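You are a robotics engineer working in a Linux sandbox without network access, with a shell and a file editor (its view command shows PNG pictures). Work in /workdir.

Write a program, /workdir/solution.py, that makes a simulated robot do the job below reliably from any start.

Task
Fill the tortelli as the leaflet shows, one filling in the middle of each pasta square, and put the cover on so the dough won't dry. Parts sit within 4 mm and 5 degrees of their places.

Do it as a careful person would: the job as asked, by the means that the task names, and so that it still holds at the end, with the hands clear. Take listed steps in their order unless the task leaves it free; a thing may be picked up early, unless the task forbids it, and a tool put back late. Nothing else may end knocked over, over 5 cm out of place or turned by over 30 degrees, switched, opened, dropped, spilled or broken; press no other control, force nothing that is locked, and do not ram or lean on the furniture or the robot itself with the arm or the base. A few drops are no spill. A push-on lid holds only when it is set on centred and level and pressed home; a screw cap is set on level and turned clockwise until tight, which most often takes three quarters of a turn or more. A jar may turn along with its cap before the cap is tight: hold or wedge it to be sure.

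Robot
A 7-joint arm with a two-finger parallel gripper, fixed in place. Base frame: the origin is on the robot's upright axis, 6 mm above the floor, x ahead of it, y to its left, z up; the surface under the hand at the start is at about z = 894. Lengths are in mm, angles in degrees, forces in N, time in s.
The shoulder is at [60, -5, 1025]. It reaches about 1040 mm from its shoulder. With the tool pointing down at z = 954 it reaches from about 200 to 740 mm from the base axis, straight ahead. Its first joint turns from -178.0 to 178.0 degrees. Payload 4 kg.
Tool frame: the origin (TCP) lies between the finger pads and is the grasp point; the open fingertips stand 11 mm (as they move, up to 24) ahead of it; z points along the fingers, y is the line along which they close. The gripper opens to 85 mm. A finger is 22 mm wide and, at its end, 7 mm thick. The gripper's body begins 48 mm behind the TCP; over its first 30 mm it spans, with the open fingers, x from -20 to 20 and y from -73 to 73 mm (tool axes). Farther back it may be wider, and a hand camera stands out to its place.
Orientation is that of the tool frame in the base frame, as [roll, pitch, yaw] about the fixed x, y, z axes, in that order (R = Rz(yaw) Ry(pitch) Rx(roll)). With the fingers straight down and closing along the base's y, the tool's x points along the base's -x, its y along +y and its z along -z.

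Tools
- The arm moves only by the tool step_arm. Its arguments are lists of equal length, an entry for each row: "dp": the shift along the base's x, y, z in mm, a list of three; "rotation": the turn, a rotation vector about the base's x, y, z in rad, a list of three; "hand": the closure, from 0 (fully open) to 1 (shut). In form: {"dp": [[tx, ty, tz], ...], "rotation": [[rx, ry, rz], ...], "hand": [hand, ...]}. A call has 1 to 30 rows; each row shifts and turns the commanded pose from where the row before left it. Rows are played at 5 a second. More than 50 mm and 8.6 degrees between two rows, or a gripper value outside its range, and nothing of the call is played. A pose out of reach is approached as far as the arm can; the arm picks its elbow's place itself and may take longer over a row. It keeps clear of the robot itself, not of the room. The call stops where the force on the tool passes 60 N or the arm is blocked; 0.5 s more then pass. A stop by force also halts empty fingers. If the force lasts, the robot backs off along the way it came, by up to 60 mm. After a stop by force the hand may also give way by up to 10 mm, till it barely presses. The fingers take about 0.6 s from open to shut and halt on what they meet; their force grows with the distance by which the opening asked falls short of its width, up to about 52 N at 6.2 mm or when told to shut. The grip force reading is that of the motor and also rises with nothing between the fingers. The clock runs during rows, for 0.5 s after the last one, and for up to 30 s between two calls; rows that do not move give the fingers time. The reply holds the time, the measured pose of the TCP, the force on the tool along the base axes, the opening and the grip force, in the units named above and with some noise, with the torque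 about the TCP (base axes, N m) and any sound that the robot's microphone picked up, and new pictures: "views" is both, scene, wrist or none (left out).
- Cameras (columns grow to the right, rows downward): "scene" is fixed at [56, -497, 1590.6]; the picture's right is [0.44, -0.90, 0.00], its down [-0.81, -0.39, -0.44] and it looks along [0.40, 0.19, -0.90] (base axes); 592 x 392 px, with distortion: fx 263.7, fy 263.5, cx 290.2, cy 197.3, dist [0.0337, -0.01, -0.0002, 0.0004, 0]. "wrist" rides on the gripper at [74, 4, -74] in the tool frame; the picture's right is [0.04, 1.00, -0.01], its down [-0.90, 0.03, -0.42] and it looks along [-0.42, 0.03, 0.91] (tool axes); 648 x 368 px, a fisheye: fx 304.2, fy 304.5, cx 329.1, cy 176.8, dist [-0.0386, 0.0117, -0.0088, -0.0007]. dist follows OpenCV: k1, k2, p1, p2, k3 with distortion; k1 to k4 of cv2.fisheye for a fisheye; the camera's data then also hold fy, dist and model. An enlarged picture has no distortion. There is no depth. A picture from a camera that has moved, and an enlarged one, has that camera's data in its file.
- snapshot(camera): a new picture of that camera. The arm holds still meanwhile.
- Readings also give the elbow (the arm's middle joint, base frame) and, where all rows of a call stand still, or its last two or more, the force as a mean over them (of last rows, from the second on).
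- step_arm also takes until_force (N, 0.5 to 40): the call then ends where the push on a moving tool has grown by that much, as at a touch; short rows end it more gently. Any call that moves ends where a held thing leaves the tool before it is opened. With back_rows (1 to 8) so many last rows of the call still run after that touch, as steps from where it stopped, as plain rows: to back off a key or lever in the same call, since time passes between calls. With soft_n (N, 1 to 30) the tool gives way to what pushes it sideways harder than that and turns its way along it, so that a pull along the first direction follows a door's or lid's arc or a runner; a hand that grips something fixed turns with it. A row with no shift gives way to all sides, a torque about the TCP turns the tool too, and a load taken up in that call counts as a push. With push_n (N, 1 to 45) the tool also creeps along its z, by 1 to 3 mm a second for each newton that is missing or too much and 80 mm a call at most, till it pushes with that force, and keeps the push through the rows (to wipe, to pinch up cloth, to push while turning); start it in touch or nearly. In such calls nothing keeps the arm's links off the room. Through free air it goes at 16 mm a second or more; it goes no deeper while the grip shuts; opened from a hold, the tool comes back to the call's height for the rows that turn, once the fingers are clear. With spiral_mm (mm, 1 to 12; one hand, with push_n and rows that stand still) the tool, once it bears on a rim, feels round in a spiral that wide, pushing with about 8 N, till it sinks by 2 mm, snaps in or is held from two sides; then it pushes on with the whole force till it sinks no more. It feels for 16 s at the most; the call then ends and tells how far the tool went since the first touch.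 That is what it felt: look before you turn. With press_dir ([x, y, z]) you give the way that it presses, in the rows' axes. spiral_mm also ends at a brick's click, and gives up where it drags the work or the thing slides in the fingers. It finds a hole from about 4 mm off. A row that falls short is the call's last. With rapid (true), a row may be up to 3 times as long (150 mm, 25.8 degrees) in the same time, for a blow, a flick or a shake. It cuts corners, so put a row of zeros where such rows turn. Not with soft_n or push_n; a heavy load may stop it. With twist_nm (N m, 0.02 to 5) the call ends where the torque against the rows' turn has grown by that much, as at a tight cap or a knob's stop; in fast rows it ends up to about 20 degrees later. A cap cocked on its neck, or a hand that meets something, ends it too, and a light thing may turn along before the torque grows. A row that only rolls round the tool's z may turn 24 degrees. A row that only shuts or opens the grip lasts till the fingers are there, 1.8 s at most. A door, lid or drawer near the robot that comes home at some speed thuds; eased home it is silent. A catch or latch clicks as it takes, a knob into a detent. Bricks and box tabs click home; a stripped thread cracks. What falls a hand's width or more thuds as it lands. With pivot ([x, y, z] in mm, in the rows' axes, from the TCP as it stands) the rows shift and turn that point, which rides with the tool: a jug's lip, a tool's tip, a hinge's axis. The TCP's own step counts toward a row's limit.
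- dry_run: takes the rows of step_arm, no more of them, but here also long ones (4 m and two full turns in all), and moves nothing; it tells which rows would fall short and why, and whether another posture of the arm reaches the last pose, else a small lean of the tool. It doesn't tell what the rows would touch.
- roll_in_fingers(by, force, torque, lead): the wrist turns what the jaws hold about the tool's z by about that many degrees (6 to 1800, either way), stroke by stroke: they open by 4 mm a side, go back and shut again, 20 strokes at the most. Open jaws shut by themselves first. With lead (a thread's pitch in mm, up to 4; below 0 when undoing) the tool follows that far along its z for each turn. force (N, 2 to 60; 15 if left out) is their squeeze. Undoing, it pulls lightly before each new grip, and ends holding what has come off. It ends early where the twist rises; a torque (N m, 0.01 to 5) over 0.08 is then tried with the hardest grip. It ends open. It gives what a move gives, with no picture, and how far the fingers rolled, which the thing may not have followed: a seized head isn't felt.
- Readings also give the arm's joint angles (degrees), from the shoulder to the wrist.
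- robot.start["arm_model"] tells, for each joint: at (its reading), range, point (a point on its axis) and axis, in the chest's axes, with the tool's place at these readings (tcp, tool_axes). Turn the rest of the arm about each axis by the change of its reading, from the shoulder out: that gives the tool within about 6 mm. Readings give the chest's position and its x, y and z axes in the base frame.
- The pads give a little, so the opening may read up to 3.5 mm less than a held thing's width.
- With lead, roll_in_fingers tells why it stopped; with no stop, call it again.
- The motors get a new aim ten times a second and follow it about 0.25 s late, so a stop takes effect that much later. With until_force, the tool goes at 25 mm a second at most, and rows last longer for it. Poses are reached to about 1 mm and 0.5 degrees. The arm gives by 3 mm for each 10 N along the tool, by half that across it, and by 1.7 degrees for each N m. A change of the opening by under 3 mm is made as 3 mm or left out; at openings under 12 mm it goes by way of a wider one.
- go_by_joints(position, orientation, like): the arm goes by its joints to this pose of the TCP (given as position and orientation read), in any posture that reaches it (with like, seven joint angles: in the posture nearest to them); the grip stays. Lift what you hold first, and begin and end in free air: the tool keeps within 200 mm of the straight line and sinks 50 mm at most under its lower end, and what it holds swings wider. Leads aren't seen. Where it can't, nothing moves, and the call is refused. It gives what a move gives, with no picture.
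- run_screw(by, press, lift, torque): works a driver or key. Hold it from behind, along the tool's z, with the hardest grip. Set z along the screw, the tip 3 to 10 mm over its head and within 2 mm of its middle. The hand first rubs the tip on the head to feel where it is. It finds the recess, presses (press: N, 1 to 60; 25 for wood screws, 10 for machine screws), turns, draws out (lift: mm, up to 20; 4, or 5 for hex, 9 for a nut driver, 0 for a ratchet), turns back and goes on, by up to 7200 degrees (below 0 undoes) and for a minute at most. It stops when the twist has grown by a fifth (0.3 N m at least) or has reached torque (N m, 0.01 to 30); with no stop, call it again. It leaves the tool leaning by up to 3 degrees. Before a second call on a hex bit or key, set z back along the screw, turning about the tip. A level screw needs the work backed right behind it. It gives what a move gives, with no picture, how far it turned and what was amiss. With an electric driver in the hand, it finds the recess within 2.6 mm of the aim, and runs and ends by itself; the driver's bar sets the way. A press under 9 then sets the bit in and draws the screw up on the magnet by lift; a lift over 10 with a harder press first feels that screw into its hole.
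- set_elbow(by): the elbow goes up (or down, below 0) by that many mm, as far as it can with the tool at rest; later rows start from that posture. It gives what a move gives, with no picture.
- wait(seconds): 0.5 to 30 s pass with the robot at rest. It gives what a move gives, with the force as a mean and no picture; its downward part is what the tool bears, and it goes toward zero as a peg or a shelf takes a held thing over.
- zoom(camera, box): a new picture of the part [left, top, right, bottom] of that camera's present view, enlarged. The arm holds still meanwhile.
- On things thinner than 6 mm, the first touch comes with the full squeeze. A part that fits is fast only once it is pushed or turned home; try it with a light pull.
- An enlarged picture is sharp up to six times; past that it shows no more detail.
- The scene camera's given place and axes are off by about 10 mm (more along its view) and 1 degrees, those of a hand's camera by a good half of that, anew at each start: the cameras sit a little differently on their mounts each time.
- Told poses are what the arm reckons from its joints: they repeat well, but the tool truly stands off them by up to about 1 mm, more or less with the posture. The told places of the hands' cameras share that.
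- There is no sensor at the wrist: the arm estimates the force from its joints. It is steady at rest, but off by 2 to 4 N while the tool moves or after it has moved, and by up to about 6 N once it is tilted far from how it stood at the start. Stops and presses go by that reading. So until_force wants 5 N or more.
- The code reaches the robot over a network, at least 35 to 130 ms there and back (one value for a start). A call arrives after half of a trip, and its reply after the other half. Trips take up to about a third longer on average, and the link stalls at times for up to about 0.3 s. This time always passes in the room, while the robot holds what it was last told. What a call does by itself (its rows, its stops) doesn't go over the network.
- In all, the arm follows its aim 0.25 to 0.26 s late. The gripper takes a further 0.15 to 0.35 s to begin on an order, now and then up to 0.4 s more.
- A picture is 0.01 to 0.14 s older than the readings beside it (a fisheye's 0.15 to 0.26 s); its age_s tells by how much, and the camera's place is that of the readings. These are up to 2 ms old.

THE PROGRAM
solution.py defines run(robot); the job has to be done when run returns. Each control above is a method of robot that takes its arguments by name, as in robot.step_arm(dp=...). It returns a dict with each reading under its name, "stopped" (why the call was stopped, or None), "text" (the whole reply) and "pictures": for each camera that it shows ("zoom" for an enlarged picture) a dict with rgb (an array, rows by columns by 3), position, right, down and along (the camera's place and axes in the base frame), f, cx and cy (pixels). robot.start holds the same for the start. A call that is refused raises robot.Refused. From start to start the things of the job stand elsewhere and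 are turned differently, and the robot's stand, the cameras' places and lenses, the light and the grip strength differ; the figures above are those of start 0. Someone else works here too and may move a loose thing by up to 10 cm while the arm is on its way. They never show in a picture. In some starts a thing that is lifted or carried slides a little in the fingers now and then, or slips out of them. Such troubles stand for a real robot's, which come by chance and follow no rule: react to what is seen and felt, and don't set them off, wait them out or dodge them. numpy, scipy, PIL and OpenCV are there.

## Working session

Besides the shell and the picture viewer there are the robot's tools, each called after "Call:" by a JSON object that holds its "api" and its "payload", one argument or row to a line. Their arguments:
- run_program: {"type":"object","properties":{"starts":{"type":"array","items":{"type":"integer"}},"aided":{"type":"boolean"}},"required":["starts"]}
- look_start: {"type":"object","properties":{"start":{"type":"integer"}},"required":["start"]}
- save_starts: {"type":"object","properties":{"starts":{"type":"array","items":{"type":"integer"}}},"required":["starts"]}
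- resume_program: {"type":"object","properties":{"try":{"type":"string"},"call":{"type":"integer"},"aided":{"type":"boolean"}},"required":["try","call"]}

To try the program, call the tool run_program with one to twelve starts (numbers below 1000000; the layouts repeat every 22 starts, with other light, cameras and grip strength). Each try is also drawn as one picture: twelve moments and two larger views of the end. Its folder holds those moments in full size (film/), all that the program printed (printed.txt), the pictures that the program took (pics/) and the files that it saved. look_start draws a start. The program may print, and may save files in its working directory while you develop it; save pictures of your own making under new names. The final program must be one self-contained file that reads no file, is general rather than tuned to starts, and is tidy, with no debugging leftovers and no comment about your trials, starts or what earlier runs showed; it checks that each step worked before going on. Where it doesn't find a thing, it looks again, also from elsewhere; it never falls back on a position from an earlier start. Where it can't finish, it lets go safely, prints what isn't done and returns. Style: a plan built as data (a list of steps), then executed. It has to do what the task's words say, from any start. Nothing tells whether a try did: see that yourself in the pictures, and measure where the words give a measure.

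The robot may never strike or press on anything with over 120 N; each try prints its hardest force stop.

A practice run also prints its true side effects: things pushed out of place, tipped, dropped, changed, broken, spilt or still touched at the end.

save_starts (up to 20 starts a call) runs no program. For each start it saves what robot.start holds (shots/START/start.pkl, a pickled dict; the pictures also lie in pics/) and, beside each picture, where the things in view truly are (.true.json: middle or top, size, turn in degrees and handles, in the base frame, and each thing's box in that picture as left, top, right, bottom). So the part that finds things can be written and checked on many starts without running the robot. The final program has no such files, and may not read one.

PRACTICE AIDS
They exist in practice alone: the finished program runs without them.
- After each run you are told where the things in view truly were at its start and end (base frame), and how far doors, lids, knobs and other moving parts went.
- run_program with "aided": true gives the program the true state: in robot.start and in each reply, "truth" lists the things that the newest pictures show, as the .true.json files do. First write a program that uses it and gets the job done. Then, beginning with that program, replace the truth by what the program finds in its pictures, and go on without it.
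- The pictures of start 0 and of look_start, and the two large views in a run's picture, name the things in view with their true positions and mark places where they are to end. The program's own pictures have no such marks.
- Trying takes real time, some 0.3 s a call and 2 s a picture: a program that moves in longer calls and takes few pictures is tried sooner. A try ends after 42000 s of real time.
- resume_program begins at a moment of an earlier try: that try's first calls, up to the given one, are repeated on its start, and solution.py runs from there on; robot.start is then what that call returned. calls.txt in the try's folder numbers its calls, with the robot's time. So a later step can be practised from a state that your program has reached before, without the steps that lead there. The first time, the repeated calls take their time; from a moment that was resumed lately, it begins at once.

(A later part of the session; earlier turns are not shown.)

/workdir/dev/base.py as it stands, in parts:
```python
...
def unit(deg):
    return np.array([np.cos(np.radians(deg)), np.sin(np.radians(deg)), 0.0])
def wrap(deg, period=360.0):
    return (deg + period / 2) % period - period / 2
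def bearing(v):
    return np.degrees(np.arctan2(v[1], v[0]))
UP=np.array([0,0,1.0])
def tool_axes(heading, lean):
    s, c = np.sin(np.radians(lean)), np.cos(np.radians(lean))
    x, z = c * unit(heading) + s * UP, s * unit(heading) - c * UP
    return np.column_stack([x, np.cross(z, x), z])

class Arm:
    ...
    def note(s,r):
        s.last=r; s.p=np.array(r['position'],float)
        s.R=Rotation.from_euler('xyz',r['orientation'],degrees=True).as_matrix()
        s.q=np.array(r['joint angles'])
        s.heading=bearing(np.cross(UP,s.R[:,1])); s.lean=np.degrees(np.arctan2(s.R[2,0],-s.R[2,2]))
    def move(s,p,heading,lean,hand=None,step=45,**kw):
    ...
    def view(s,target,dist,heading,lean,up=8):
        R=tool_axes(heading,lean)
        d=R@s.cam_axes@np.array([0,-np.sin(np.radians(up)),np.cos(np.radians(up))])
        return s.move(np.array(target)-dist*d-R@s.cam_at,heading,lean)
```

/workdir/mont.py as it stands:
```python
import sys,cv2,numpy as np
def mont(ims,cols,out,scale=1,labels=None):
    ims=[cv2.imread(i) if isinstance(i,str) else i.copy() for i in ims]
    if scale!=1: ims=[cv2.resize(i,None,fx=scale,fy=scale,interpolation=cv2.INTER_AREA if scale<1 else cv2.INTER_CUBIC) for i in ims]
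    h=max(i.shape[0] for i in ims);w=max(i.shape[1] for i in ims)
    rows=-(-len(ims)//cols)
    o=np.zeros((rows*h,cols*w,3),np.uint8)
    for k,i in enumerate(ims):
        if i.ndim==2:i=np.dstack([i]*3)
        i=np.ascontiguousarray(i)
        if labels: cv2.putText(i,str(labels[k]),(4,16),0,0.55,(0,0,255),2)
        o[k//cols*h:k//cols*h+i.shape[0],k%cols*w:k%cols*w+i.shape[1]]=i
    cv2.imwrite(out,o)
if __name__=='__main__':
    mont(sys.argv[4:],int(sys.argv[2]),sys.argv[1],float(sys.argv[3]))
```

View /workdir/view/a.png

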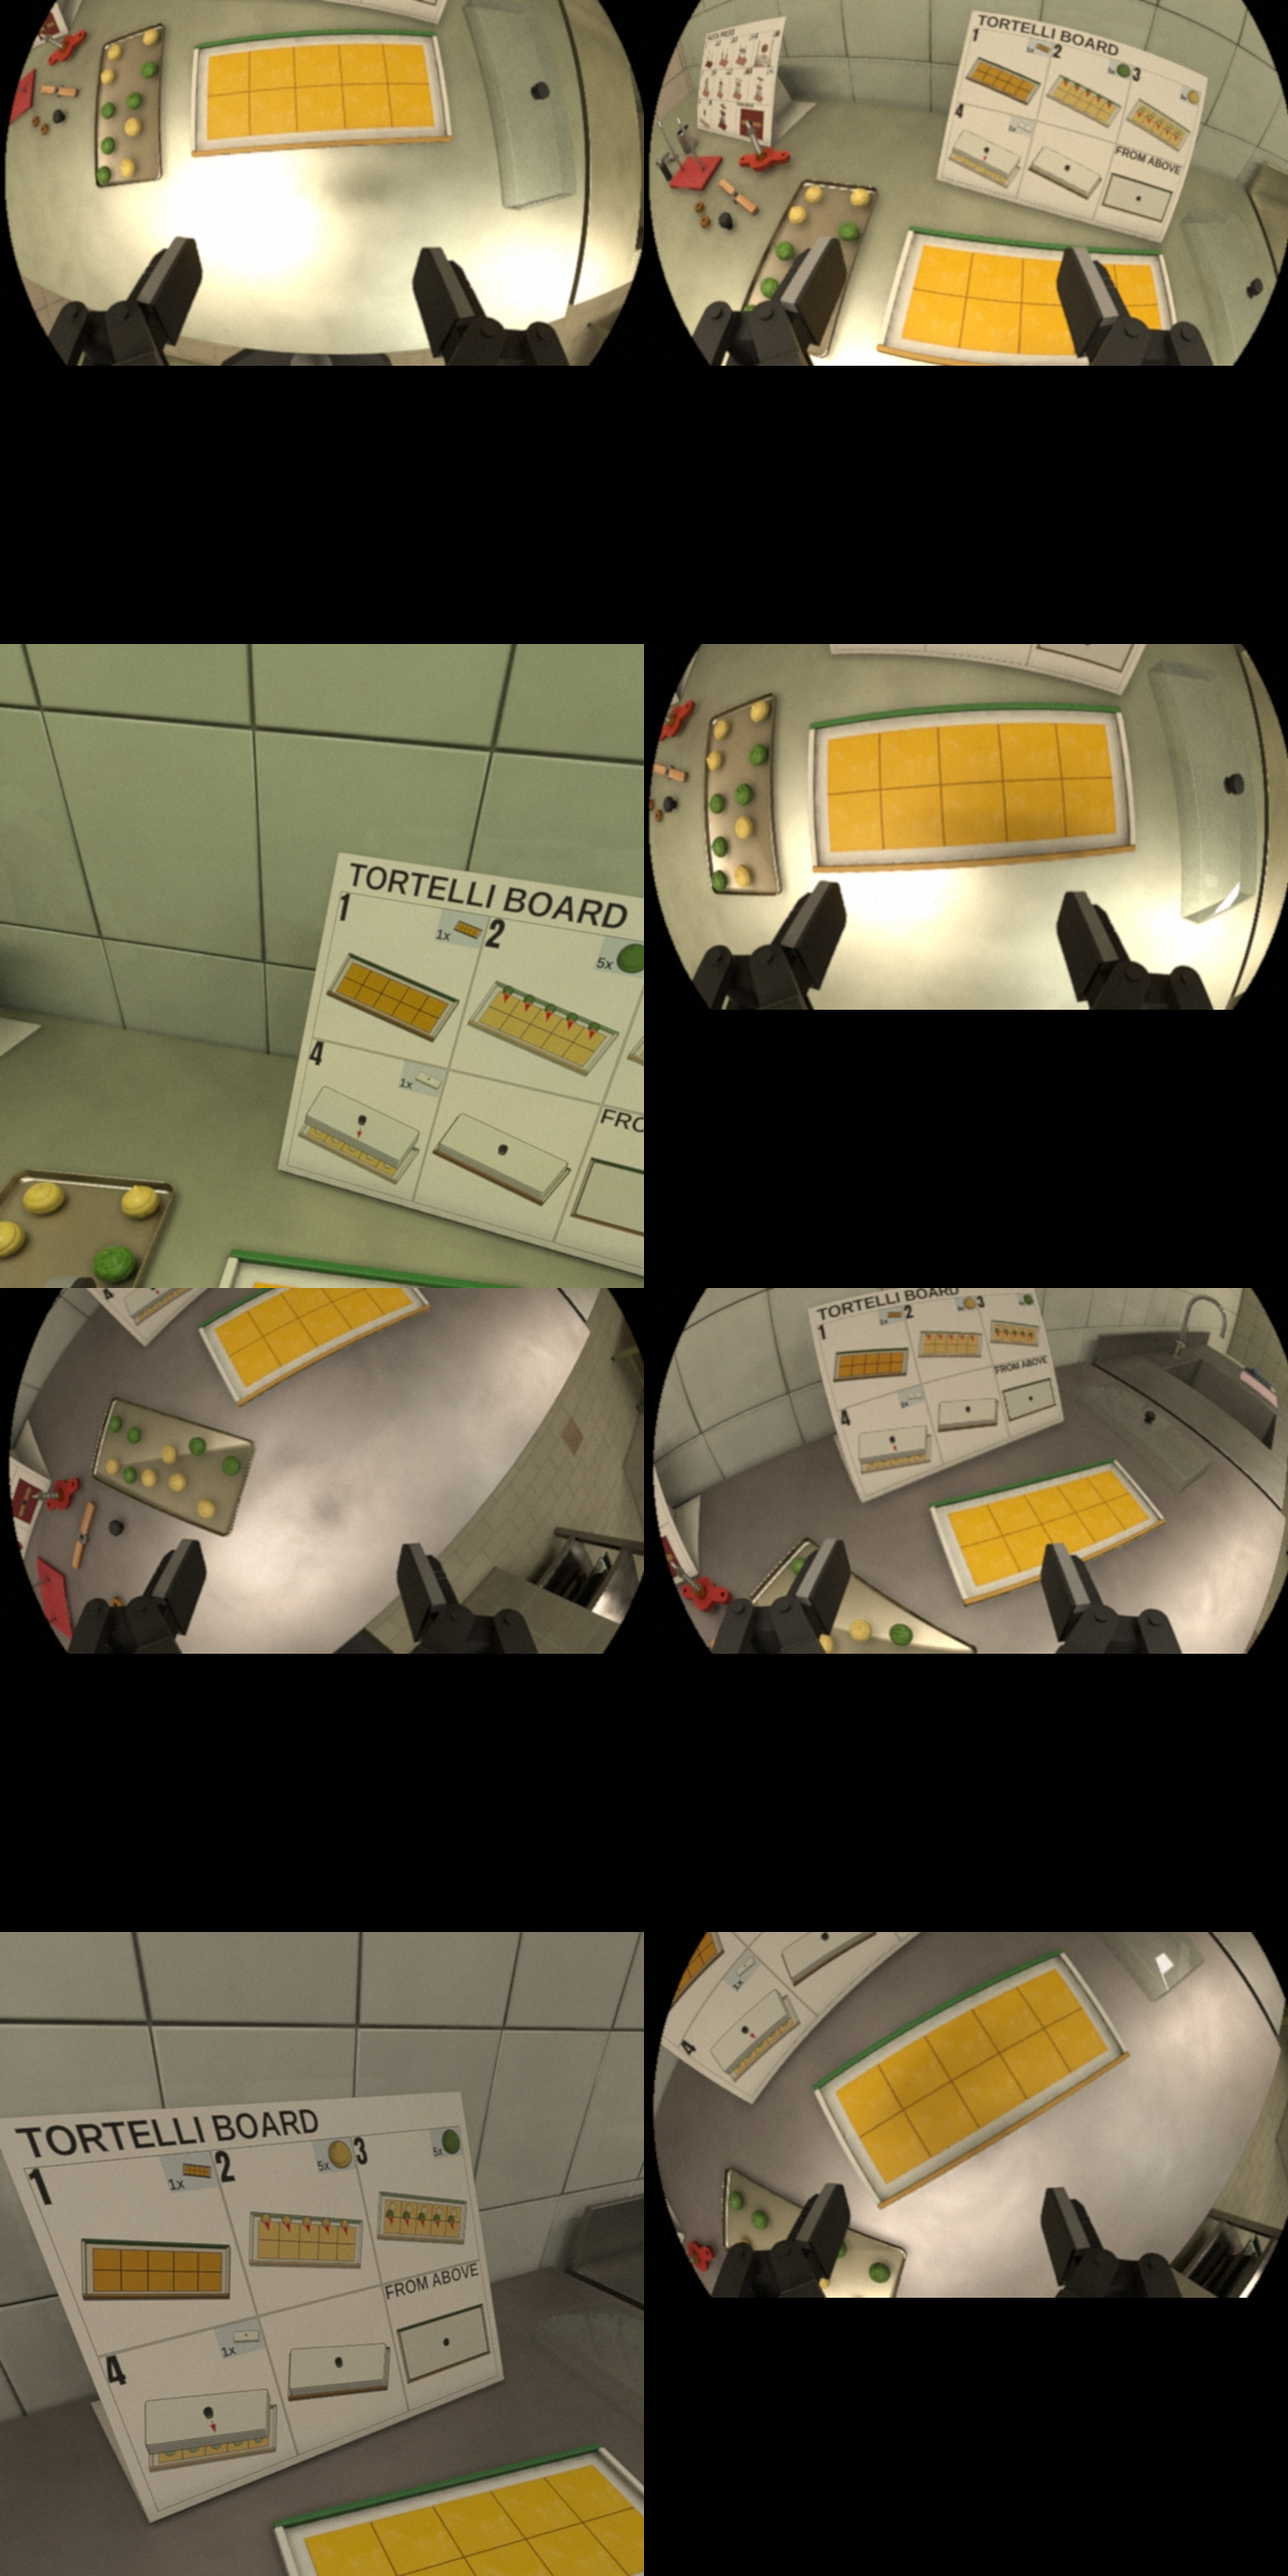

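```bash
cd /workdir && cat >> dev/base.py <<'E'

def project(pic,P):
    P=np.asarray(P,float); A=np.column_stack([pic['right'],pic['down'],pic['along']])
    c=(P-pic['position'])@A
    x,y,z=c[...,0],c[...,1],c[...,2]
    m=pic.get('model')
    if m=='fisheye':
        k=pic['dist']; r=np.hypot(x,y)+1e-9; t=np.arctan2(r,z); t2=t*t
        g=t*(1+t2*(k[0]+t2*(k[1]+t2*(k[2]+t2*k[3]))))/r; u,v=x*g,y*g
    else:
        u,v=x/z,y/z
        if m=='radial':
            k=pic['dist']; r2=u*u+v*v; g=1+r2*(k[0]+r2*(k[1]+r2*k[4]))
            u,v=u*g+2*k[2]*u*v+k[3]*(r2+2*u*u),v*g+k[2]*(r2+2*v*v)+2*k[3]*u*v
    return np.stack([pic['f']*u+pic['cx'],pic.get('fy',pic['f'])*v+pic['cy']],-1)

import pickle
class Rec:
    def __init__(s,robot,a): s.robot=robot; s.a=a; s.shots=[]
    def wrist_pic(s):
        a=s.a; w=dict(s.robot.start['pictures']['wrist']); A=a.R@a.cam_axes
        w.update(position=a.p+a.R@a.cam_at,right=A[:,0],down=A[:,1],along=A[:,2]); return w
    def snap(s,tag,at=None,size=None,cam='wrist',box=None):
        s.a.note(s.robot.wait(seconds=0.5))
        if at is not None:
            pic=s.wrist_pic() if cam=='wrist' else s.robot.start['pictures']['scene']
            c=project(pic,at); h=pic['f']*size/2/np.linalg.norm(np.array(at)-pic['position']); H,W=pic['rgb'].shape[:2]
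            box=[int(max(0,c[0]-h)),int(max(0,c[1]-h)),int(min(W,c[0]+h)),int(min(H,c[1]+h))]
        try: r=s.robot.zoom(camera=cam,box=box) if box else s.robot.snapshot(camera=cam)
        except s.robot.Refused as e: print('refused',tag,box,e); return
        s.shots.append(dict(tag=tag,pic=r['pictures']['zoom' if box else cam],p=s.a.p,R=s.a.R,truth=r.get('truth'),box=box,cam=cam,gap=s.a.last['finger_gap']))
        return r
    def save(s): pickle.dump(dict(shots=s.shots,start=s.robot.start),open('data.pkl','wb'))
E
cat > solution.py <<'E'
import sys; sys.path.insert(0,'/workdir/dev')
from base import *
def run(robot):
    T=robot.start['truth']
    get=lambda n:[t for t in T if n in t['name']]
    b=get('board')[0]; c=get('cover')[0]
    B=np.array(b['centre']); C=np.array(c['centre']); tz=b['foot_top_z'][0]
    a=Arm(robot); rec=Rec(robot,a); snap=rec.snap
    try:
        az=bearing(B-a.shoulder)
        a.move(a.shoulder+unit(az)*380+[0,0,200],az,25)
        for h in (0.2,0.4,0.5,0.6,0.7,0.8,1.0): a.move(a.p,az,25,hand=h)
        # touch table with closed fingers
        P=a.shoulder+unit(az)*380
        for lean,hand in((0,1),(25,1),(0,.45)):
            P[2]=tz+45; a.move(P,az,lean,hand=hand); P[2]=tz+10; r=a.move(P,az,lean,step=2,until_force=5); print(r['text'][:400]); a.note(robot.wait(seconds=0.5)); print(a.p-[0,0,tz],a.last['contact_force'])
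            for k in range(3):
                a.note(robot.step_arm(dp=[[0,0,1]],rotation=[[0,0,0]],hand=[hand])); print(a.p-[0,0,tz],a.last['contact_force'])
            P[2]=tz+45; a.move(P,az,lean)
        f=get('chickpea')[3]; F=np.array(f['centre']); fz=f['foot_top_z'][0]; az=bearing(F-a.shoulder)
        a.move(P+[0,0,60],az,0)
        a.move(F+[0,0,40]-unit(az)*150,az,60,hand=0); snap('side'); snap('sidez',F,90)
        a.view(F,200,az,15); snap('top'); snap('topz',F,120)
        a.move([F[0],F[1],fz+70],az,0,hand=.45); snap('hover')
        a.move([F[0],F[1],fz+25.5],az,0,step=15); snap('down')
        r=a.move(a.p,az,0,hand=1-27/85); print(r['grip_force'])
        a.move(a.p+[0,0,50],az,0,step=15); snap('held'); snap('heldz',a.p+a.R[:,2]*15,50)
        pitch=b['size'][0]/390*68
        G=B+unit(b['yaw'])*pitch+unit(b['yaw']+90)*pitch/2; az=bearing(G-a.shoulder)
        G[2]=tz+80; a.move(G,az,0,step=30); G[2]=tz+45; a.move(G,az,0,step=15);snap('above')
        G[2]=tz+20; a.move(G,az,0,step=2,until_force=5); print(a.p-[0,0,tz])
        a.move(a.p,az,0,hand=.45); snap('released'); a.move(a.p+[0,0,50],az,0); snap('after')
        K=np.array([C[0],C[1],c['foot_top_z'][1]]); az=bearing(K-a.shoulder)
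        a.move(a.p+[0,0,80],az,20,hand=0)
        a.view(K,300,az,30); snap('cover'); snap('coverz',K,400)
        a.move(K+[0,0,20]-unit(az)*100,az,60); snap('knob'); snap('knobz',K-[0,0,12],70)
        lean=35; R=tool_axes(az,lean); g=K-[0,0,6]-R[:,2]*10
        a.move(g+[0,0,50],az,lean,hand=.3); snap('knob2'); a.move(g,az,lean,step=15); r=a.move(g,az,lean,hand=1); print(r['grip_force'])
        a.move(g+[0,0,50],az,lean,step=10); r=snap('coverheld'); print([t for t in r['truth'] if 'cover' in t['name']],a.last['contact_force'])
        h2=az+wrap(b['yaw']-c['yaw'],180); R=tool_axes(h2,lean); g=np.array([B[0],B[1],K[2]-6])-R[:,2]*10
        a.move(g+[0,0,50],h2,lean,step=20); r=snap('coverover'); print([t for t in r['truth'] if 'cover' in t['name']])
        a.move(g+[0,0,20],h2,lean,step=10); snap('coverlow'); snap('coverlowz',box=[100,0,548,368]); snap('scenez',B,450,cam='scene')
        a.move(g+[0,0,-5],h2,lean,step=2,until_force=6); print(a.p-g)
        a.move(a.p,h2,lean,hand=0); a.move(a.p+[0,0,60],h2,lean)
        a.view(B,330,bearing(B-a.shoulder),25); r=snap('end'); snap('endz',B,420); print([t for t in r['truth'] if 'cover' in t['name'] or t['centre'][1]<-220])
    finally: rec.save()
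E
```

```text
(no output)
```

Call:
{"api": "run_program", "payload": {
  "starts": [0],
  "aided": true
}}

```text
start 0: the program ran to its end; ended at 118 s after 100 calls; force stops 0; side effects: none; picture: runs/006_start0/film.png
truly, at the start (base frame, mm): lined tortelli board middle [478.0, -361.0, 901.0], turned -125.0 degrees; frozen chickpea filling middle [750.0, -200.0, 910.0], turned 166.0 degrees; frozen chickpea filling middle [757.0, -91.0, 910.0], turned -119.0 degrees; frozen chickpea filling middle [631.0, -90.0, 910.0], turned -33.0 degrees; frozen chickpea filling middle [583.0, -43.0, 910.0], turned -136.0 degrees; frozen chickpea filling middle [791.0, -126.0, 910.0], turned -14.0 degrees; frozen spinach filling middle [645.0, -27.0, 910.0], turned 171.0 degrees; frozen spinach filling middle [668.0, -116.0, 910.0], turned 93.0 degrees; frozen spinach filling middle [698.0, -61.0, 910.0], turned -46.0 degrees; frozen spinach filling middle [610.0, 10.0, 910.0], turned 173.0 degrees; frozen spinach filling middle [694.0, -166.0, 910.0], turned -48.0 degrees; clear pasta cover middle [257.0, -647.0, 928.0], turned -31.0 degrees; filling tray middle [681.0, -97.0, 900.0], turned -123.0 degrees
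truly, at the end (base frame, mm): lined tortelli board middle [478.0, -361.0, 901.0], turned -125.0 degrees; frozen chickpea filling middle [750.0, -200.0, 910.0], turned 166.0 degrees; frozen chickpea filling middle [757.0, -91.0, 910.0], turned -119.0 degrees; frozen chickpea filling middle [631.0, -90.0, 910.0], turned -33.0 degrees; frozen chickpea filling middle [467.0, -436.0, 913.0], turned -179.0 degrees; frozen chickpea filling middle [791.0, -126.0, 910.0], turned -14.0 degrees; frozen spinach filling middle [645.0, -27.0, 910.0], turned 171.0 degrees; frozen spinach filling middle [668.0, -116.0, 910.0], turned 93.0 degrees; frozen spinach filling middle [698.0, -61.0, 910.0], turned -46.0 degrees; frozen spinach filling middle [610.0, 10.0, 910.0], turned 173.0 degrees; frozen spinach filling middle [694.0, -166.0, 910.0], turned -48.0 degrees; clear pasta cover middle [479.0, -362.0, 935.0], turned 55.0 degrees; filling tray middle [681.0, -97.0, 900.0], turned -123.0 degrees; tortelli leaflet middle [814.0, -367.0, 1019.0], turned -143.0 degrees
 35 err [-0.4  0.  -0.4] -0.0 0.0 None [-66.  32.  10.  89. -13.  24.  11.] [145.1, -207.9, 1380.0] [1.7, 3.1, -0.4] 60.1 93.7
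move [ 255.3 -641.5  965.2] -73 35 err [-0.5  0.5  0.6] 0.0 0.3 None [-67.  32.  10.  90. -14.  24.  12.] [142.0, -207.8, 1381.0] [1.8, 2.0, -1.4] 28.9 95.0
52.1
move [ 255.3 -641.5 1015.2] -73 35 err [ 0.7 -0.6 -0.2] -0.0 0.0 None [-65.  29.  12.  84. -12.  32.   9.] [141.9, -188.8, 1391.8] [0.0, 0.8, -5.8] 28.9 96.7
[{'name': 'clear pasta cover', 'centre': [257.0, -648.0, 977.0], 'size': [371.0, 163.0, 69.0], 'yaw': -31.0, 'tilt': 1, 'foot_top_z': [941.0, 1013.0]}] [-0.2, 0.8, -5.8]
move [ 472.4 -362.3 1015.2] 13 35 err [-0.9 -0.3  0. ] -0.2 0.0 None [-80.  30. -31.  88. -22.  53.  78.] [91.1, -202.0, 1392.9] [0.4, 1.1, -5.5] 28.9 102.1
[{'name': 'clear pasta cover', 'centre': [477.0, -361.0, 977.0], 'size': [371.0, 163.0, 69.0], 'yaw': 55.0, 'tilt': 0, 'foot_top_z': [942.0, 1012.0]}]
move [ 472.4 -362.3  985.2] 13 35 err [ 0.1 -0.2 -0.5] 0.3 0.0 None [-80.  32. -33.  92. -21.  48.  80.] [91.0, -218.0, 1383.0] [1.0, 1.6, -5.1] 28.9 104.6
move [ 472.4 -362.3  960.2] 13 35 err [ 0.3 -0.7 12. ] 0.4 0.2 stopped in row 10: the force on the tool changed by as much as was asked; the commanded pose now lies on the row's line, as far along as the tool got [-80.  33. -33.  92. -21.  47.  81.] [90.9, -226.0, 1378.9] [1.7, 0.3, -2.1] 28.9 110.9
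[ 0.29022711 -0.71611771  7.00847956]
move [ 472.7 -363.   972.2] 13 35 err [-0.2  0.1  0.4] -0.3 -0.3 None [-80.  33. -32.  93. -21.  46.  80.] [93.1, -220.9, 1381.0] [2.3, 0.8, 0.4] 85.3 112.2
move [ 472.5 -362.9 1032.6] 13 35 err [ 0.3  0.1 -1. ] 0.2 -0.1 None [-80.  29. -32.  86. -21.  55.  76.] [89.2, -198.0, 1395.0] [0.8, 1.2, -1.5] 85.3 113.4
move [ 424.7 -298.3 1129.7] -41 25 err [0.  0.5 1.4] -0.1 0.4 None [-48.   4. -10.  92.   2.  58.  -4.] [74.0, -24.0, 1444.9] [1.4, 0.1, -0.7] 85.3 115.6
[{'name': 'lined tortelli board', 'centre': [478.0, -361.0, 901.0], 'size': [390.0, 183.0, 15.0], 'yaw': -125.0, 'tilt': 0, 'foot_top_z': [894.0, 909.0]}, {'name': 'frozen chickpea filling', 'centre': [467.0, -436.0, 913.0], 'size': [31.0, 31.0, 23.0], 'yaw': -179.0, 'tilt': 0, 'foot_top_z': [901.0, 925.0]}, {'name': 'clear pasta cover', 'centre': [479.0, -362.0, 935.0], 'size': [371.0, 163.0, 69.0], 'yaw': 55.0, 'tilt': 0, 'foot_top_z': [900.0, 969.0]}, {'name': 'tortelli leaflet', 'centre': [814.0, -367.0, 1019.0], 'size': [394.0, 181.0, 249.0], 'yaw': -143.0, 'tilt': 0, 'foot_top_z': [894.0, 1143.0]}]
```

View /workdir/runs/006_start0/film.png

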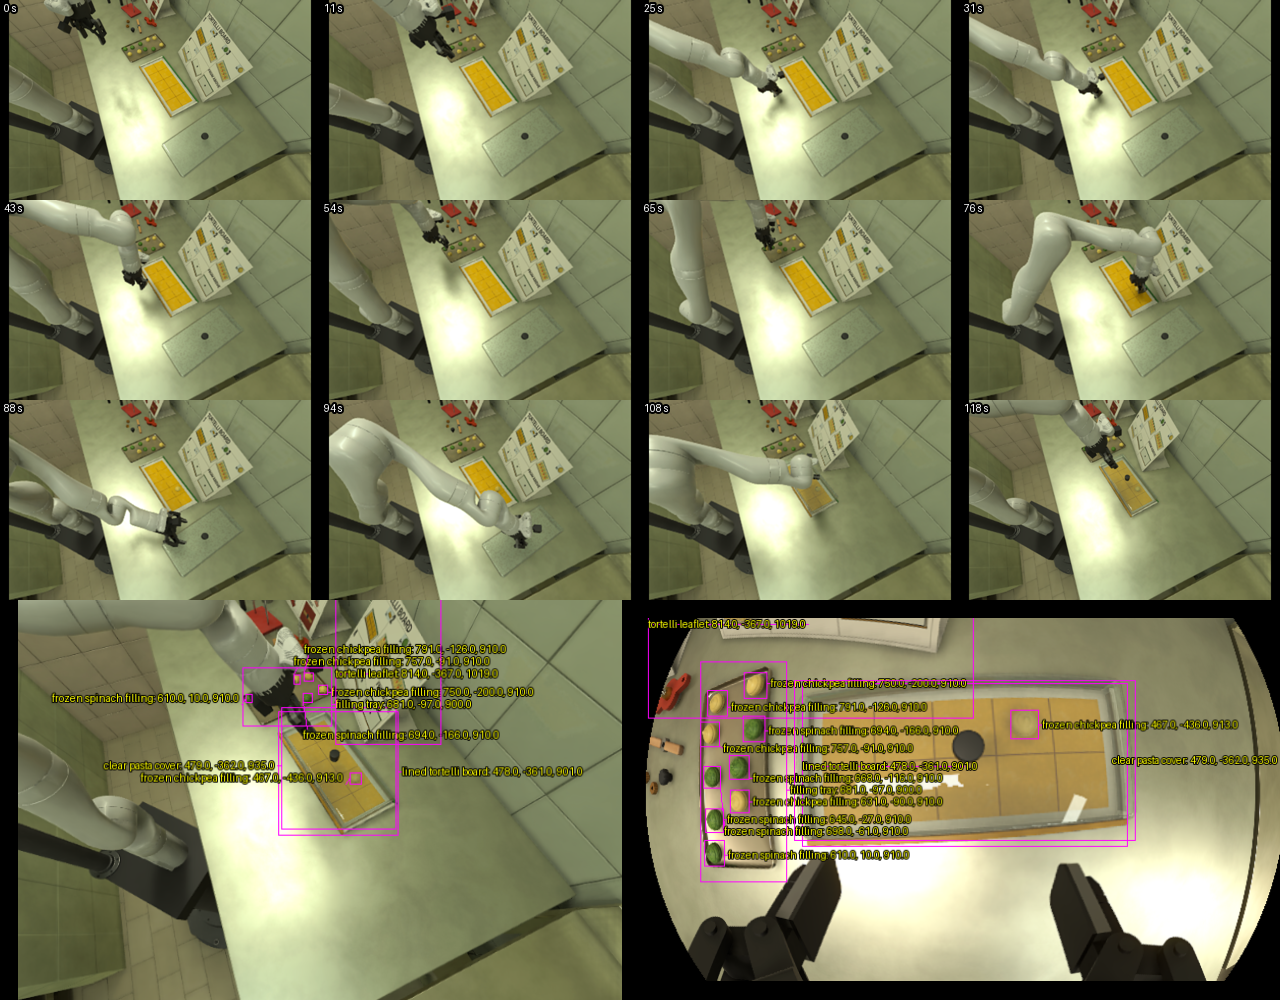

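```bash
cd /workdir && sed -e 's/: the force on the tool changed.*got//' runs/006_start0/printed.txt | grep -v -E '^(time_s|position|orientation|contact_force|wrist_torque|finger_gap|grip_force|joint|elbow|chest|stopped)' | sed -E 's/\[[-0-9. ]+\] \[[-0-9., ]+\] (\[[-0-9., ]+\])/\1/' | head -50 | cut -c1-140; python3 - <<'E'
import pickle,sys,cv2
from mont import mont
d=pickle.load(open(f'runs/006_start0/data.pkl','rb'))
A=[x for x in d['shots'] if x['box'] is None]; Z=[x for x in d['shots'] if x['box']]
mont([x['pic']['rgb'][...,::-1] for x in A],4,'view/a.png',0.7,[x['tag'] for x in A])
mont([x['pic']['rgb'][...,::-1] for x in Z],4,'view/b.png',0.75,[x['tag'] for x in Z])
E
```

```text
move [ 347.6 -248.4 1225. ] -41 25 err [-0.9  0.4  0.5] 0.1 -0.1 None [1.3, 0.5, 0.6] 85.3 4.4
move [ 346.7 -248.  1225.5] -41 25 err [ 0.  -0.1  0. ] 0.0 -0.1 None [1.1, 0.6, 0.7] 68.1 5.7
move [ 346.7 -248.1 1225.5] -41 25 err [-0.1  0.   0. ] -0.0 0.1 None [1.1, 0.6, 0.7] 51.2 7.0
move [ 346.6 -248.1 1225.5] -41 25 err [ 0.4  0.  -0.8] 0.0 -0.1 None [0.9, 0.6, 0.2] 42.1 8.3
move [ 347.  -248.1 1224.7] -41 25 err [0. 0. 0.] 0.0 -0.1 None [0.9, 0.5, 0.2] 34.1 9.6
move [ 347.  -248.1 1224.7] -41 25 err [-0.1  0.   0. ] 0.1 0.1 None [1.2, 0.4, -0.2] 25.2 10.9
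move [ 346.9 -248.1 1224.7] -41 25 err [0.1 0.  0.1] -0.5 0.0 None [0.7, 0.0, 0.0] 17.2 12.3
move [ 347.  -248.1 1224.8] -41 25 err [0. 0. 0.] 0.0 0.0 None [1.2, 0.4, 0.6] 0.0 13.6
move [ 347.6 -248.4  939. ] -41 0 err [-0.9  0.4 -0.4] 0.1 0.4 None [1.8, -0.2, 1.2] 0.0 15.7
move [ 347.6 -248.4  904. ] -41 0 err [-1.1  0.7 14.4] 0.1 -0.1 stopped in row 14 [1.2, 1.2, 0.7] 0.0 19.1
[ 346.7 -247.9   24.4] [1.6, 0.9, -0.2]
[ 347.4 -248.1   25.3] [1.4, 1.6, -1.0]
[ 347.4 -248.2   26.5] [0.6, 1.5, -0.7]
[ 347.2 -248.1   27.5] [0.8, 1.7, -0.7]
move [ 347.6 -248.4  939. ] -41 0 err [-0.6  0.2  0.2] 0.0 -0.1 None [1.1, -0.5, -1.3] 0.0 23.6
move [ 347.6 -248.4  939. ] -41 25 err [ 0.2  0.5 -0.9] 0.0 0.0 None [1.8, 0.6, -1.2] 0.0 25.0
move [ 347.6 -248.4  904. ] -41 25 err [ 0.6  0.2 16.6] 0.0 0.1 stopped in row 12 [1.4, 1.0, 1.2] 0.0 28.0
[ 348.3 -248.3   26.6] [1.5, 0.7, 0.6]
[ 348.3 -248.3   27.7] [1.0, 0.4, 0.5]
[ 348.5 -248.2   28.8] [1.0, 0.3, 0.2]
[ 348.5 -248.2   29.8] [1.1, 0.4, -0.1]
move [ 347.6 -248.4  939. ] -41 25 err [-0.3 -0.1 -0.6] 0.0 0.0 None [2.4, -1.6, -0.7] 0.0 32.3
move [ 347.6 -248.4  939. ] -41 0 err [-0.4 -0.  -0.2] -0.3 0.0 None [1.7, -0.4, -0.4] 46.3 33.7
move [ 347.6 -248.4  904. ] -41 0 err [-0.1  0.1 11.9] 0.1 0.0 stopped in row 15 [1.0, 0.2, -0.8] 46.3 37.5
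[ 347.6 -248.4   21.9] [1.3, 0.1, -1.2]
[ 347.6 -248.2   22.8] [2.2, 0.2, -1.5]
[ 347.9 -248.4   23.9] [2.2, -0.4, -1.7]
[ 347.7 -248.3   24.9] [1.6, -0.7, -2.1]
move [ 347.6 -248.4  939. ] -41 0 err [ 0.5 -0.3  0.7] 0.1 0.1 None [0.4, 0.4, -0.1] 46.3 41.8
move [ 347.6 -248.4  999. ] -5 0 err [-0.5  0.3 -0.2] 0.3 -0.2 None [1.4, 0.1, -0.6] 46.3 43.4
move [433.5 -30.7 950. ] -5 60 err [-28.2 -71.3  16. ] -0.3 -20.0 None [1.6, -0.2, -0.3] 85.3 46.6
move [ 538.6  -30.2 1019.5] -5 15 err [ 0.8  0.  -0.4] -0.1 0.1 None [1.0, 0.2, 0.0] 85.3 52.1
move [583. -43. 968.] -5 0 err [0.4 0.  0.5] 0.0 0.0 None [0.5, 1.1, -0.5] 47.3 55.8
move [583.  -43.  923.5] -5 0 err [ 0.9 -0.5  0.1] 0.0 0.0 None [1.7, 0.5, 1.4] 47.3 58.2
move [583.6 -43.4 923.5] -5 0 err [ 0.  -0.1  0.2] -0.0 -0.5 None [1.7, 0.0, 0.0] 28.9 60.8
4.2
move [583.6 -43.5 973.7] -5 0 err [-0.1  0.1 -0.2] -0.0 0.2 None [1.6, 0.9, -1.2] 29.1 62.3
move [ 466.8 -436.2  974. ] -47 0 err [ 0.3 -0.3  0. ] 0.4 -0.1 None [1.1, 1.0, -0.4] 28.9 68.2
move [ 466.8 -436.2  939. ] -47 0 err [-0.  -0.5 -0.8] -0.1 0.0 None [2.0, -0.5, 1.0] 28.9 69.4
move [ 466.8 -436.2  914. ] -47 0 err [ 0.3  0.  12.9] -0.1 0.0 stopped in row 10 [1.0, 0.5, 1.1] 28.9 73.2
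[ 467.1 -436.2   32.9]
move [ 467.1 -436.2  926.9] -47 0 err [ 0.  -0.1  0.1] -0.1 0.1 None [2.0, 0.6, -0.6] 47.3 74.5
move [ 467.1 -436.3  976.9] -47 0 err [-0.4  0.1  0.4] -0.1 0.0 None [1.5, -0.9, -0.5] 47.3 76.9
move [ 467.  -436.1 1056.4] -73 20 err [0.3 0.  1. ] 0.2 -0.1 None [1.3, 1.1, -0.8] 85.3 79.9
move [ 240.8 -553.3 1154.5] -73 30 err [-0.8  0.2 -0.3] 0.3 -0.2 None [1.4, 0.6, 1.4] 85.3 81.9
move [ 227.9 -551.3  983. ] -73 60 err [ 0.  -0.5  0.2] 0.1 0.1 None [1.6, 3.1, 2.7] 85.3 86.8
move [ 255.3 -641.5 1015.2] -73 35 err [ 0.3 -0.2 -0.1] 0.0 -0.3 None [0.5, 1.3, -0.2] 60.1 91.0
move [ 255.3 -641.5  965.2] -73 35 err [-0.4  0.  -0.4] -0.0 0.0 None [1.7, 3.1, -0.4] 60.1 93.7
move [ 255.3 -641.5  965.2] -73 35 err [-0.5  0.5  0.6] 0.0 0.3 None [1.8, 2.0, -1.4] 28.9 95.0
52.1
```

View /workdir/view/a.png

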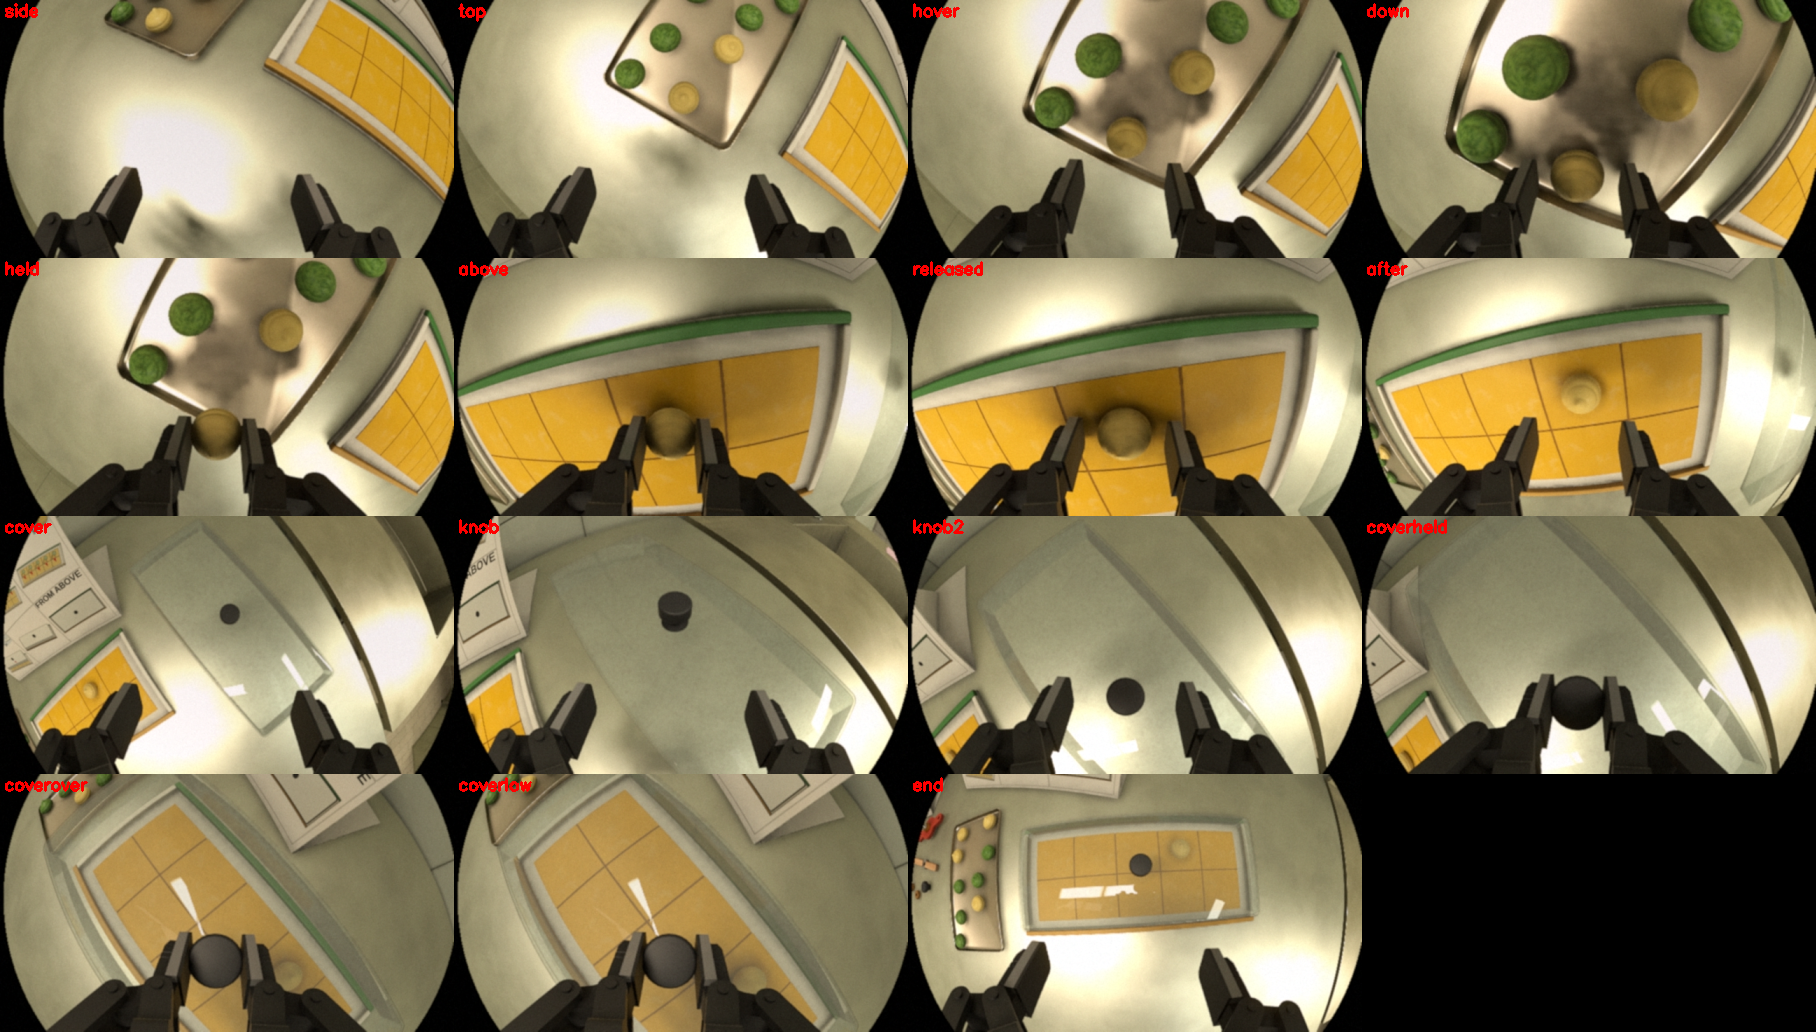

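View /workdir/view/b.png

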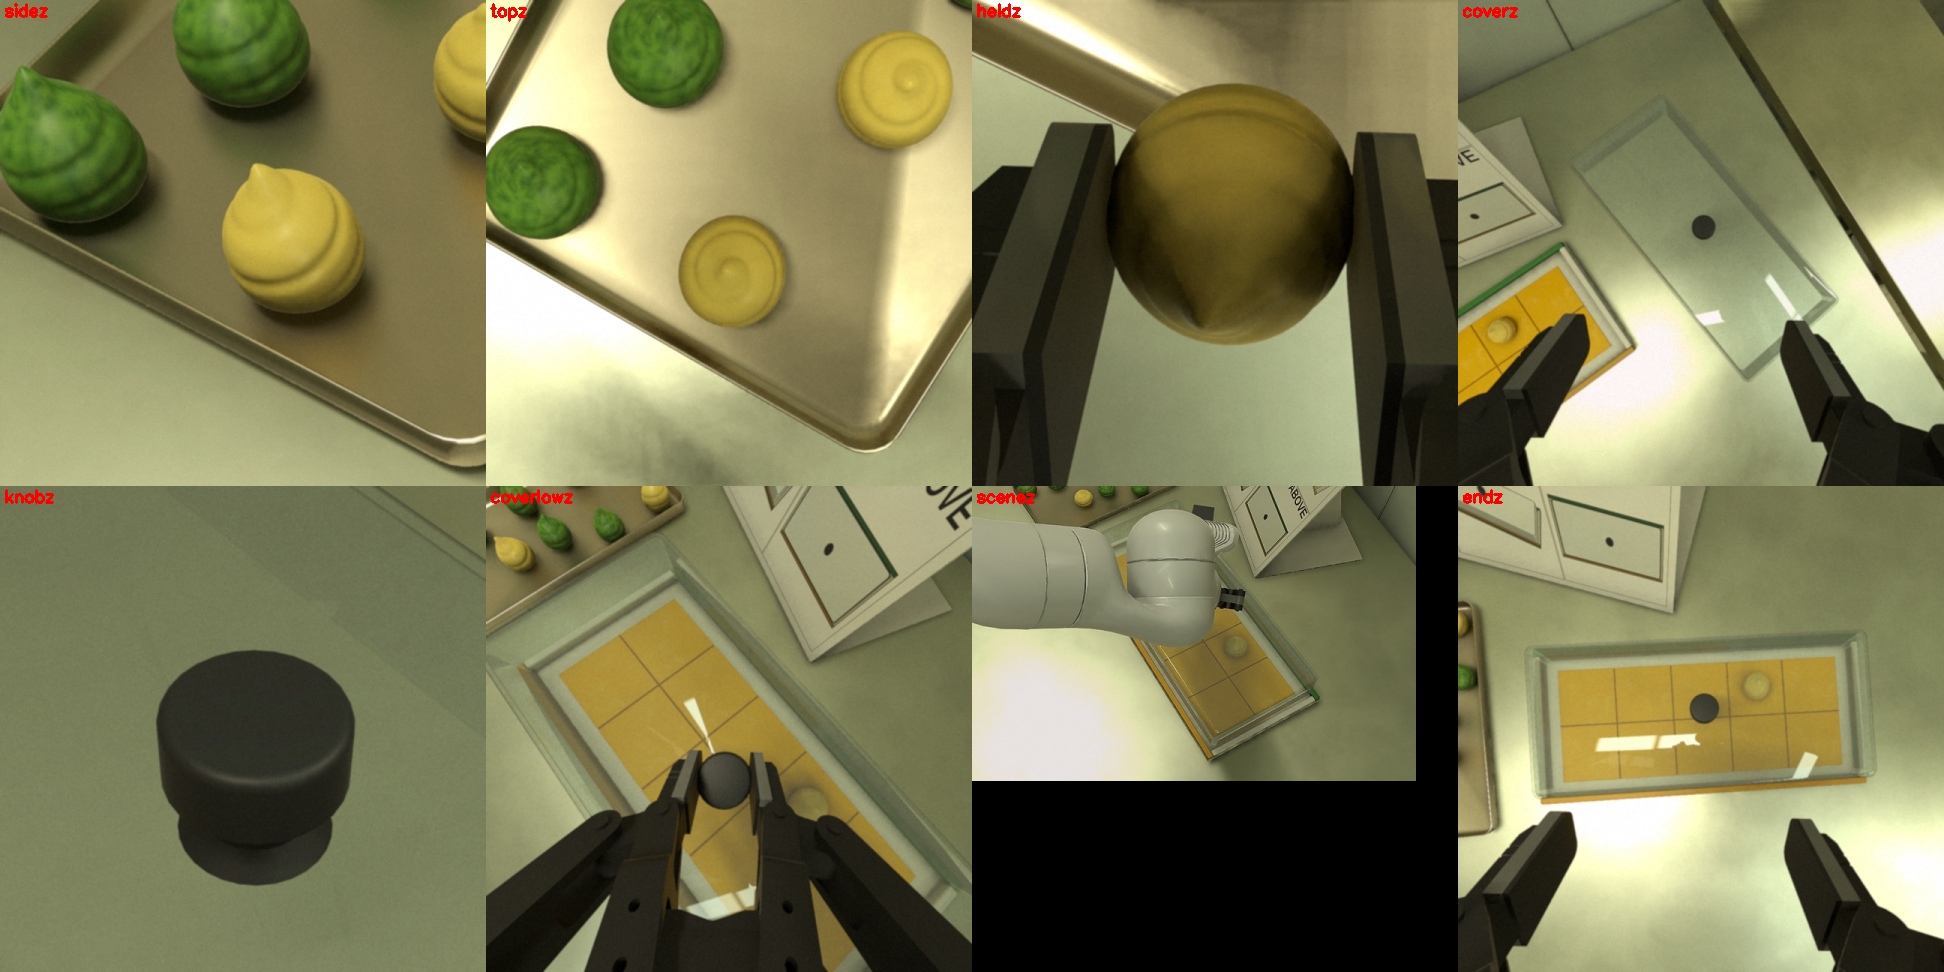

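```bash
cd /workdir && cat >> dev/base.py <<'E'

SH=np.array([60,0,1025.])
def posture(p,heading,lean):
    R=tool_axes(heading,lean); w=p-309.5*R[:,2]; v=w-SH; d=np.linalg.norm(v)
    if not 300<d<725 or np.hypot(*v[:2])<160: return None
    a=(420.8**2-314.4**2+d*d)/(2*d); side=UP-v*v[2]/d/d; side/=np.linalg.norm(side)
    e=SH+a*v/d+np.sqrt(420.8**2-a*a)*side; f=(w-e)/314.4
    under=np.cross(np.cross(UP,v),f); under/=np.linalg.norm(under)
    return np.degrees(np.arccos(f@R[:,2])), np.degrees(np.arcsin(under@R[:,2]))
E
cat > solution.py <<'E'
import sys; sys.path.insert(0,'/workdir/dev')
from base import *
import json,io,contextlib
def run(robot):
    with open('log.txt','w') as f, contextlib.redirect_stdout(f): go(robot)
def go(robot):
    T=robot.start['truth']
    get=lambda n:[t for t in T if n in t['name']]
    B0=get('board')[0]['centre']
    T=min(json.load(open('/workdir/dev/layouts.json')).values(),key=lambda l:np.linalg.norm(np.subtract(l[0]['centre'],B0)))
    b=get('board')[0]; c=get('cover')[0]
    B=np.array(b['centre']); C=np.array(c['centre']); tz=b['foot_top_z'][0]; F=np.mean([t['centre'] for t in get('frozen')],0)
    a=Arm(robot); rec=Rec(robot,a); snap=rec.snap
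    try:
        az=bearing(B-a.shoulder)
        a.move(a.shoulder+unit(az)*380+[0,0,200],az,25)
        a.move(a.shoulder+unit(az)*480+[0,0,290],az,65); r=snap('over')
        L=[t for t in r['truth'] if 'tortelli leaflet' in t['name']][0]; Lc=np.array(L['centre'])
        snap('leafz',Lc,480); snap('leafzz',Lc+[0,0,50]+unit(L['yaw'])*70,300)
        def clear(p,h,l):
            R=tool_axes(h,l)
            pts=[([0,0,0],55),([0,0,-60],75),([85,0,-85],45),([0,0,-170],85),([0,0,-300],60)]
            n=unit(L['yaw']+90); w,dp,H=L['size']
            for q,rad in pts:
                v=p+R@np.array(q,float)-Lc; u=abs(v@unit(L['yaw']))-w/2; z=v[2]+H/2
                front=-(v@n+dp/2)*0.94+z*0.34
                if np.linalg.norm(np.maximum([u,front,z-H],0))<rad+25: return False
            return True
        def view(t,dist,dh,lean):
            az=bearing(t-SH); best=None
            for h in range(dh-60,dh+61,10):
                for l in range(0,71,5):
                    for up in(0,8,16):
                        R=tool_axes(az+h,l); d=R@a.cam_axes@np.array([0,-np.sin(np.radians(up)),np.cos(np.radians(up))]); p=t-dist*d-R@a.cam_at
                        cost=abs(h-dh)*.6+abs(l-lean)+abs(up-8)*.7
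                        if best and cost>=best[0]: continue
                        ps=posture(p,az+h,l)
                        if ps and ps[0]<108 and ps[1]>10 and p[2]>tz+60 and clear(p,az+h,l): best=(cost,p,az+h,l)
            a.move(*best[1:])
        for k,(d,dh,l) in enumerate([(320,0,25),(300,0,50),(230,75,25),(170,0,15),(230,-75,25),(230,0,0)]):
            view(B,d,dh,l); snap(f'cal{k}')
            if k==0: snap('boardz',B,420)
        view(F,290,0,25); snap('tray'); snap('trayz',F,330)
        for n in('chickpea','spinach'):
            f=np.array(get(n)[0]['centre']); a.hand=.45; view(f,190,0,20); snap('near')
        a.hand=0; view(B,320,0,25)
        K=np.array([C[0],C[1],c['foot_top_z'][1]])
        view(K,330,0,50); snap('cover0'); snap('cover0z',K,420)
        view(K,240,0,30); snap('cover1'); snap('cover1z',K,380)
        a.move(a.shoulder+unit(az-40)*380+[0,0,200],az-40,15)
    finally: rec.save()
E
```

```text
(no output)
```

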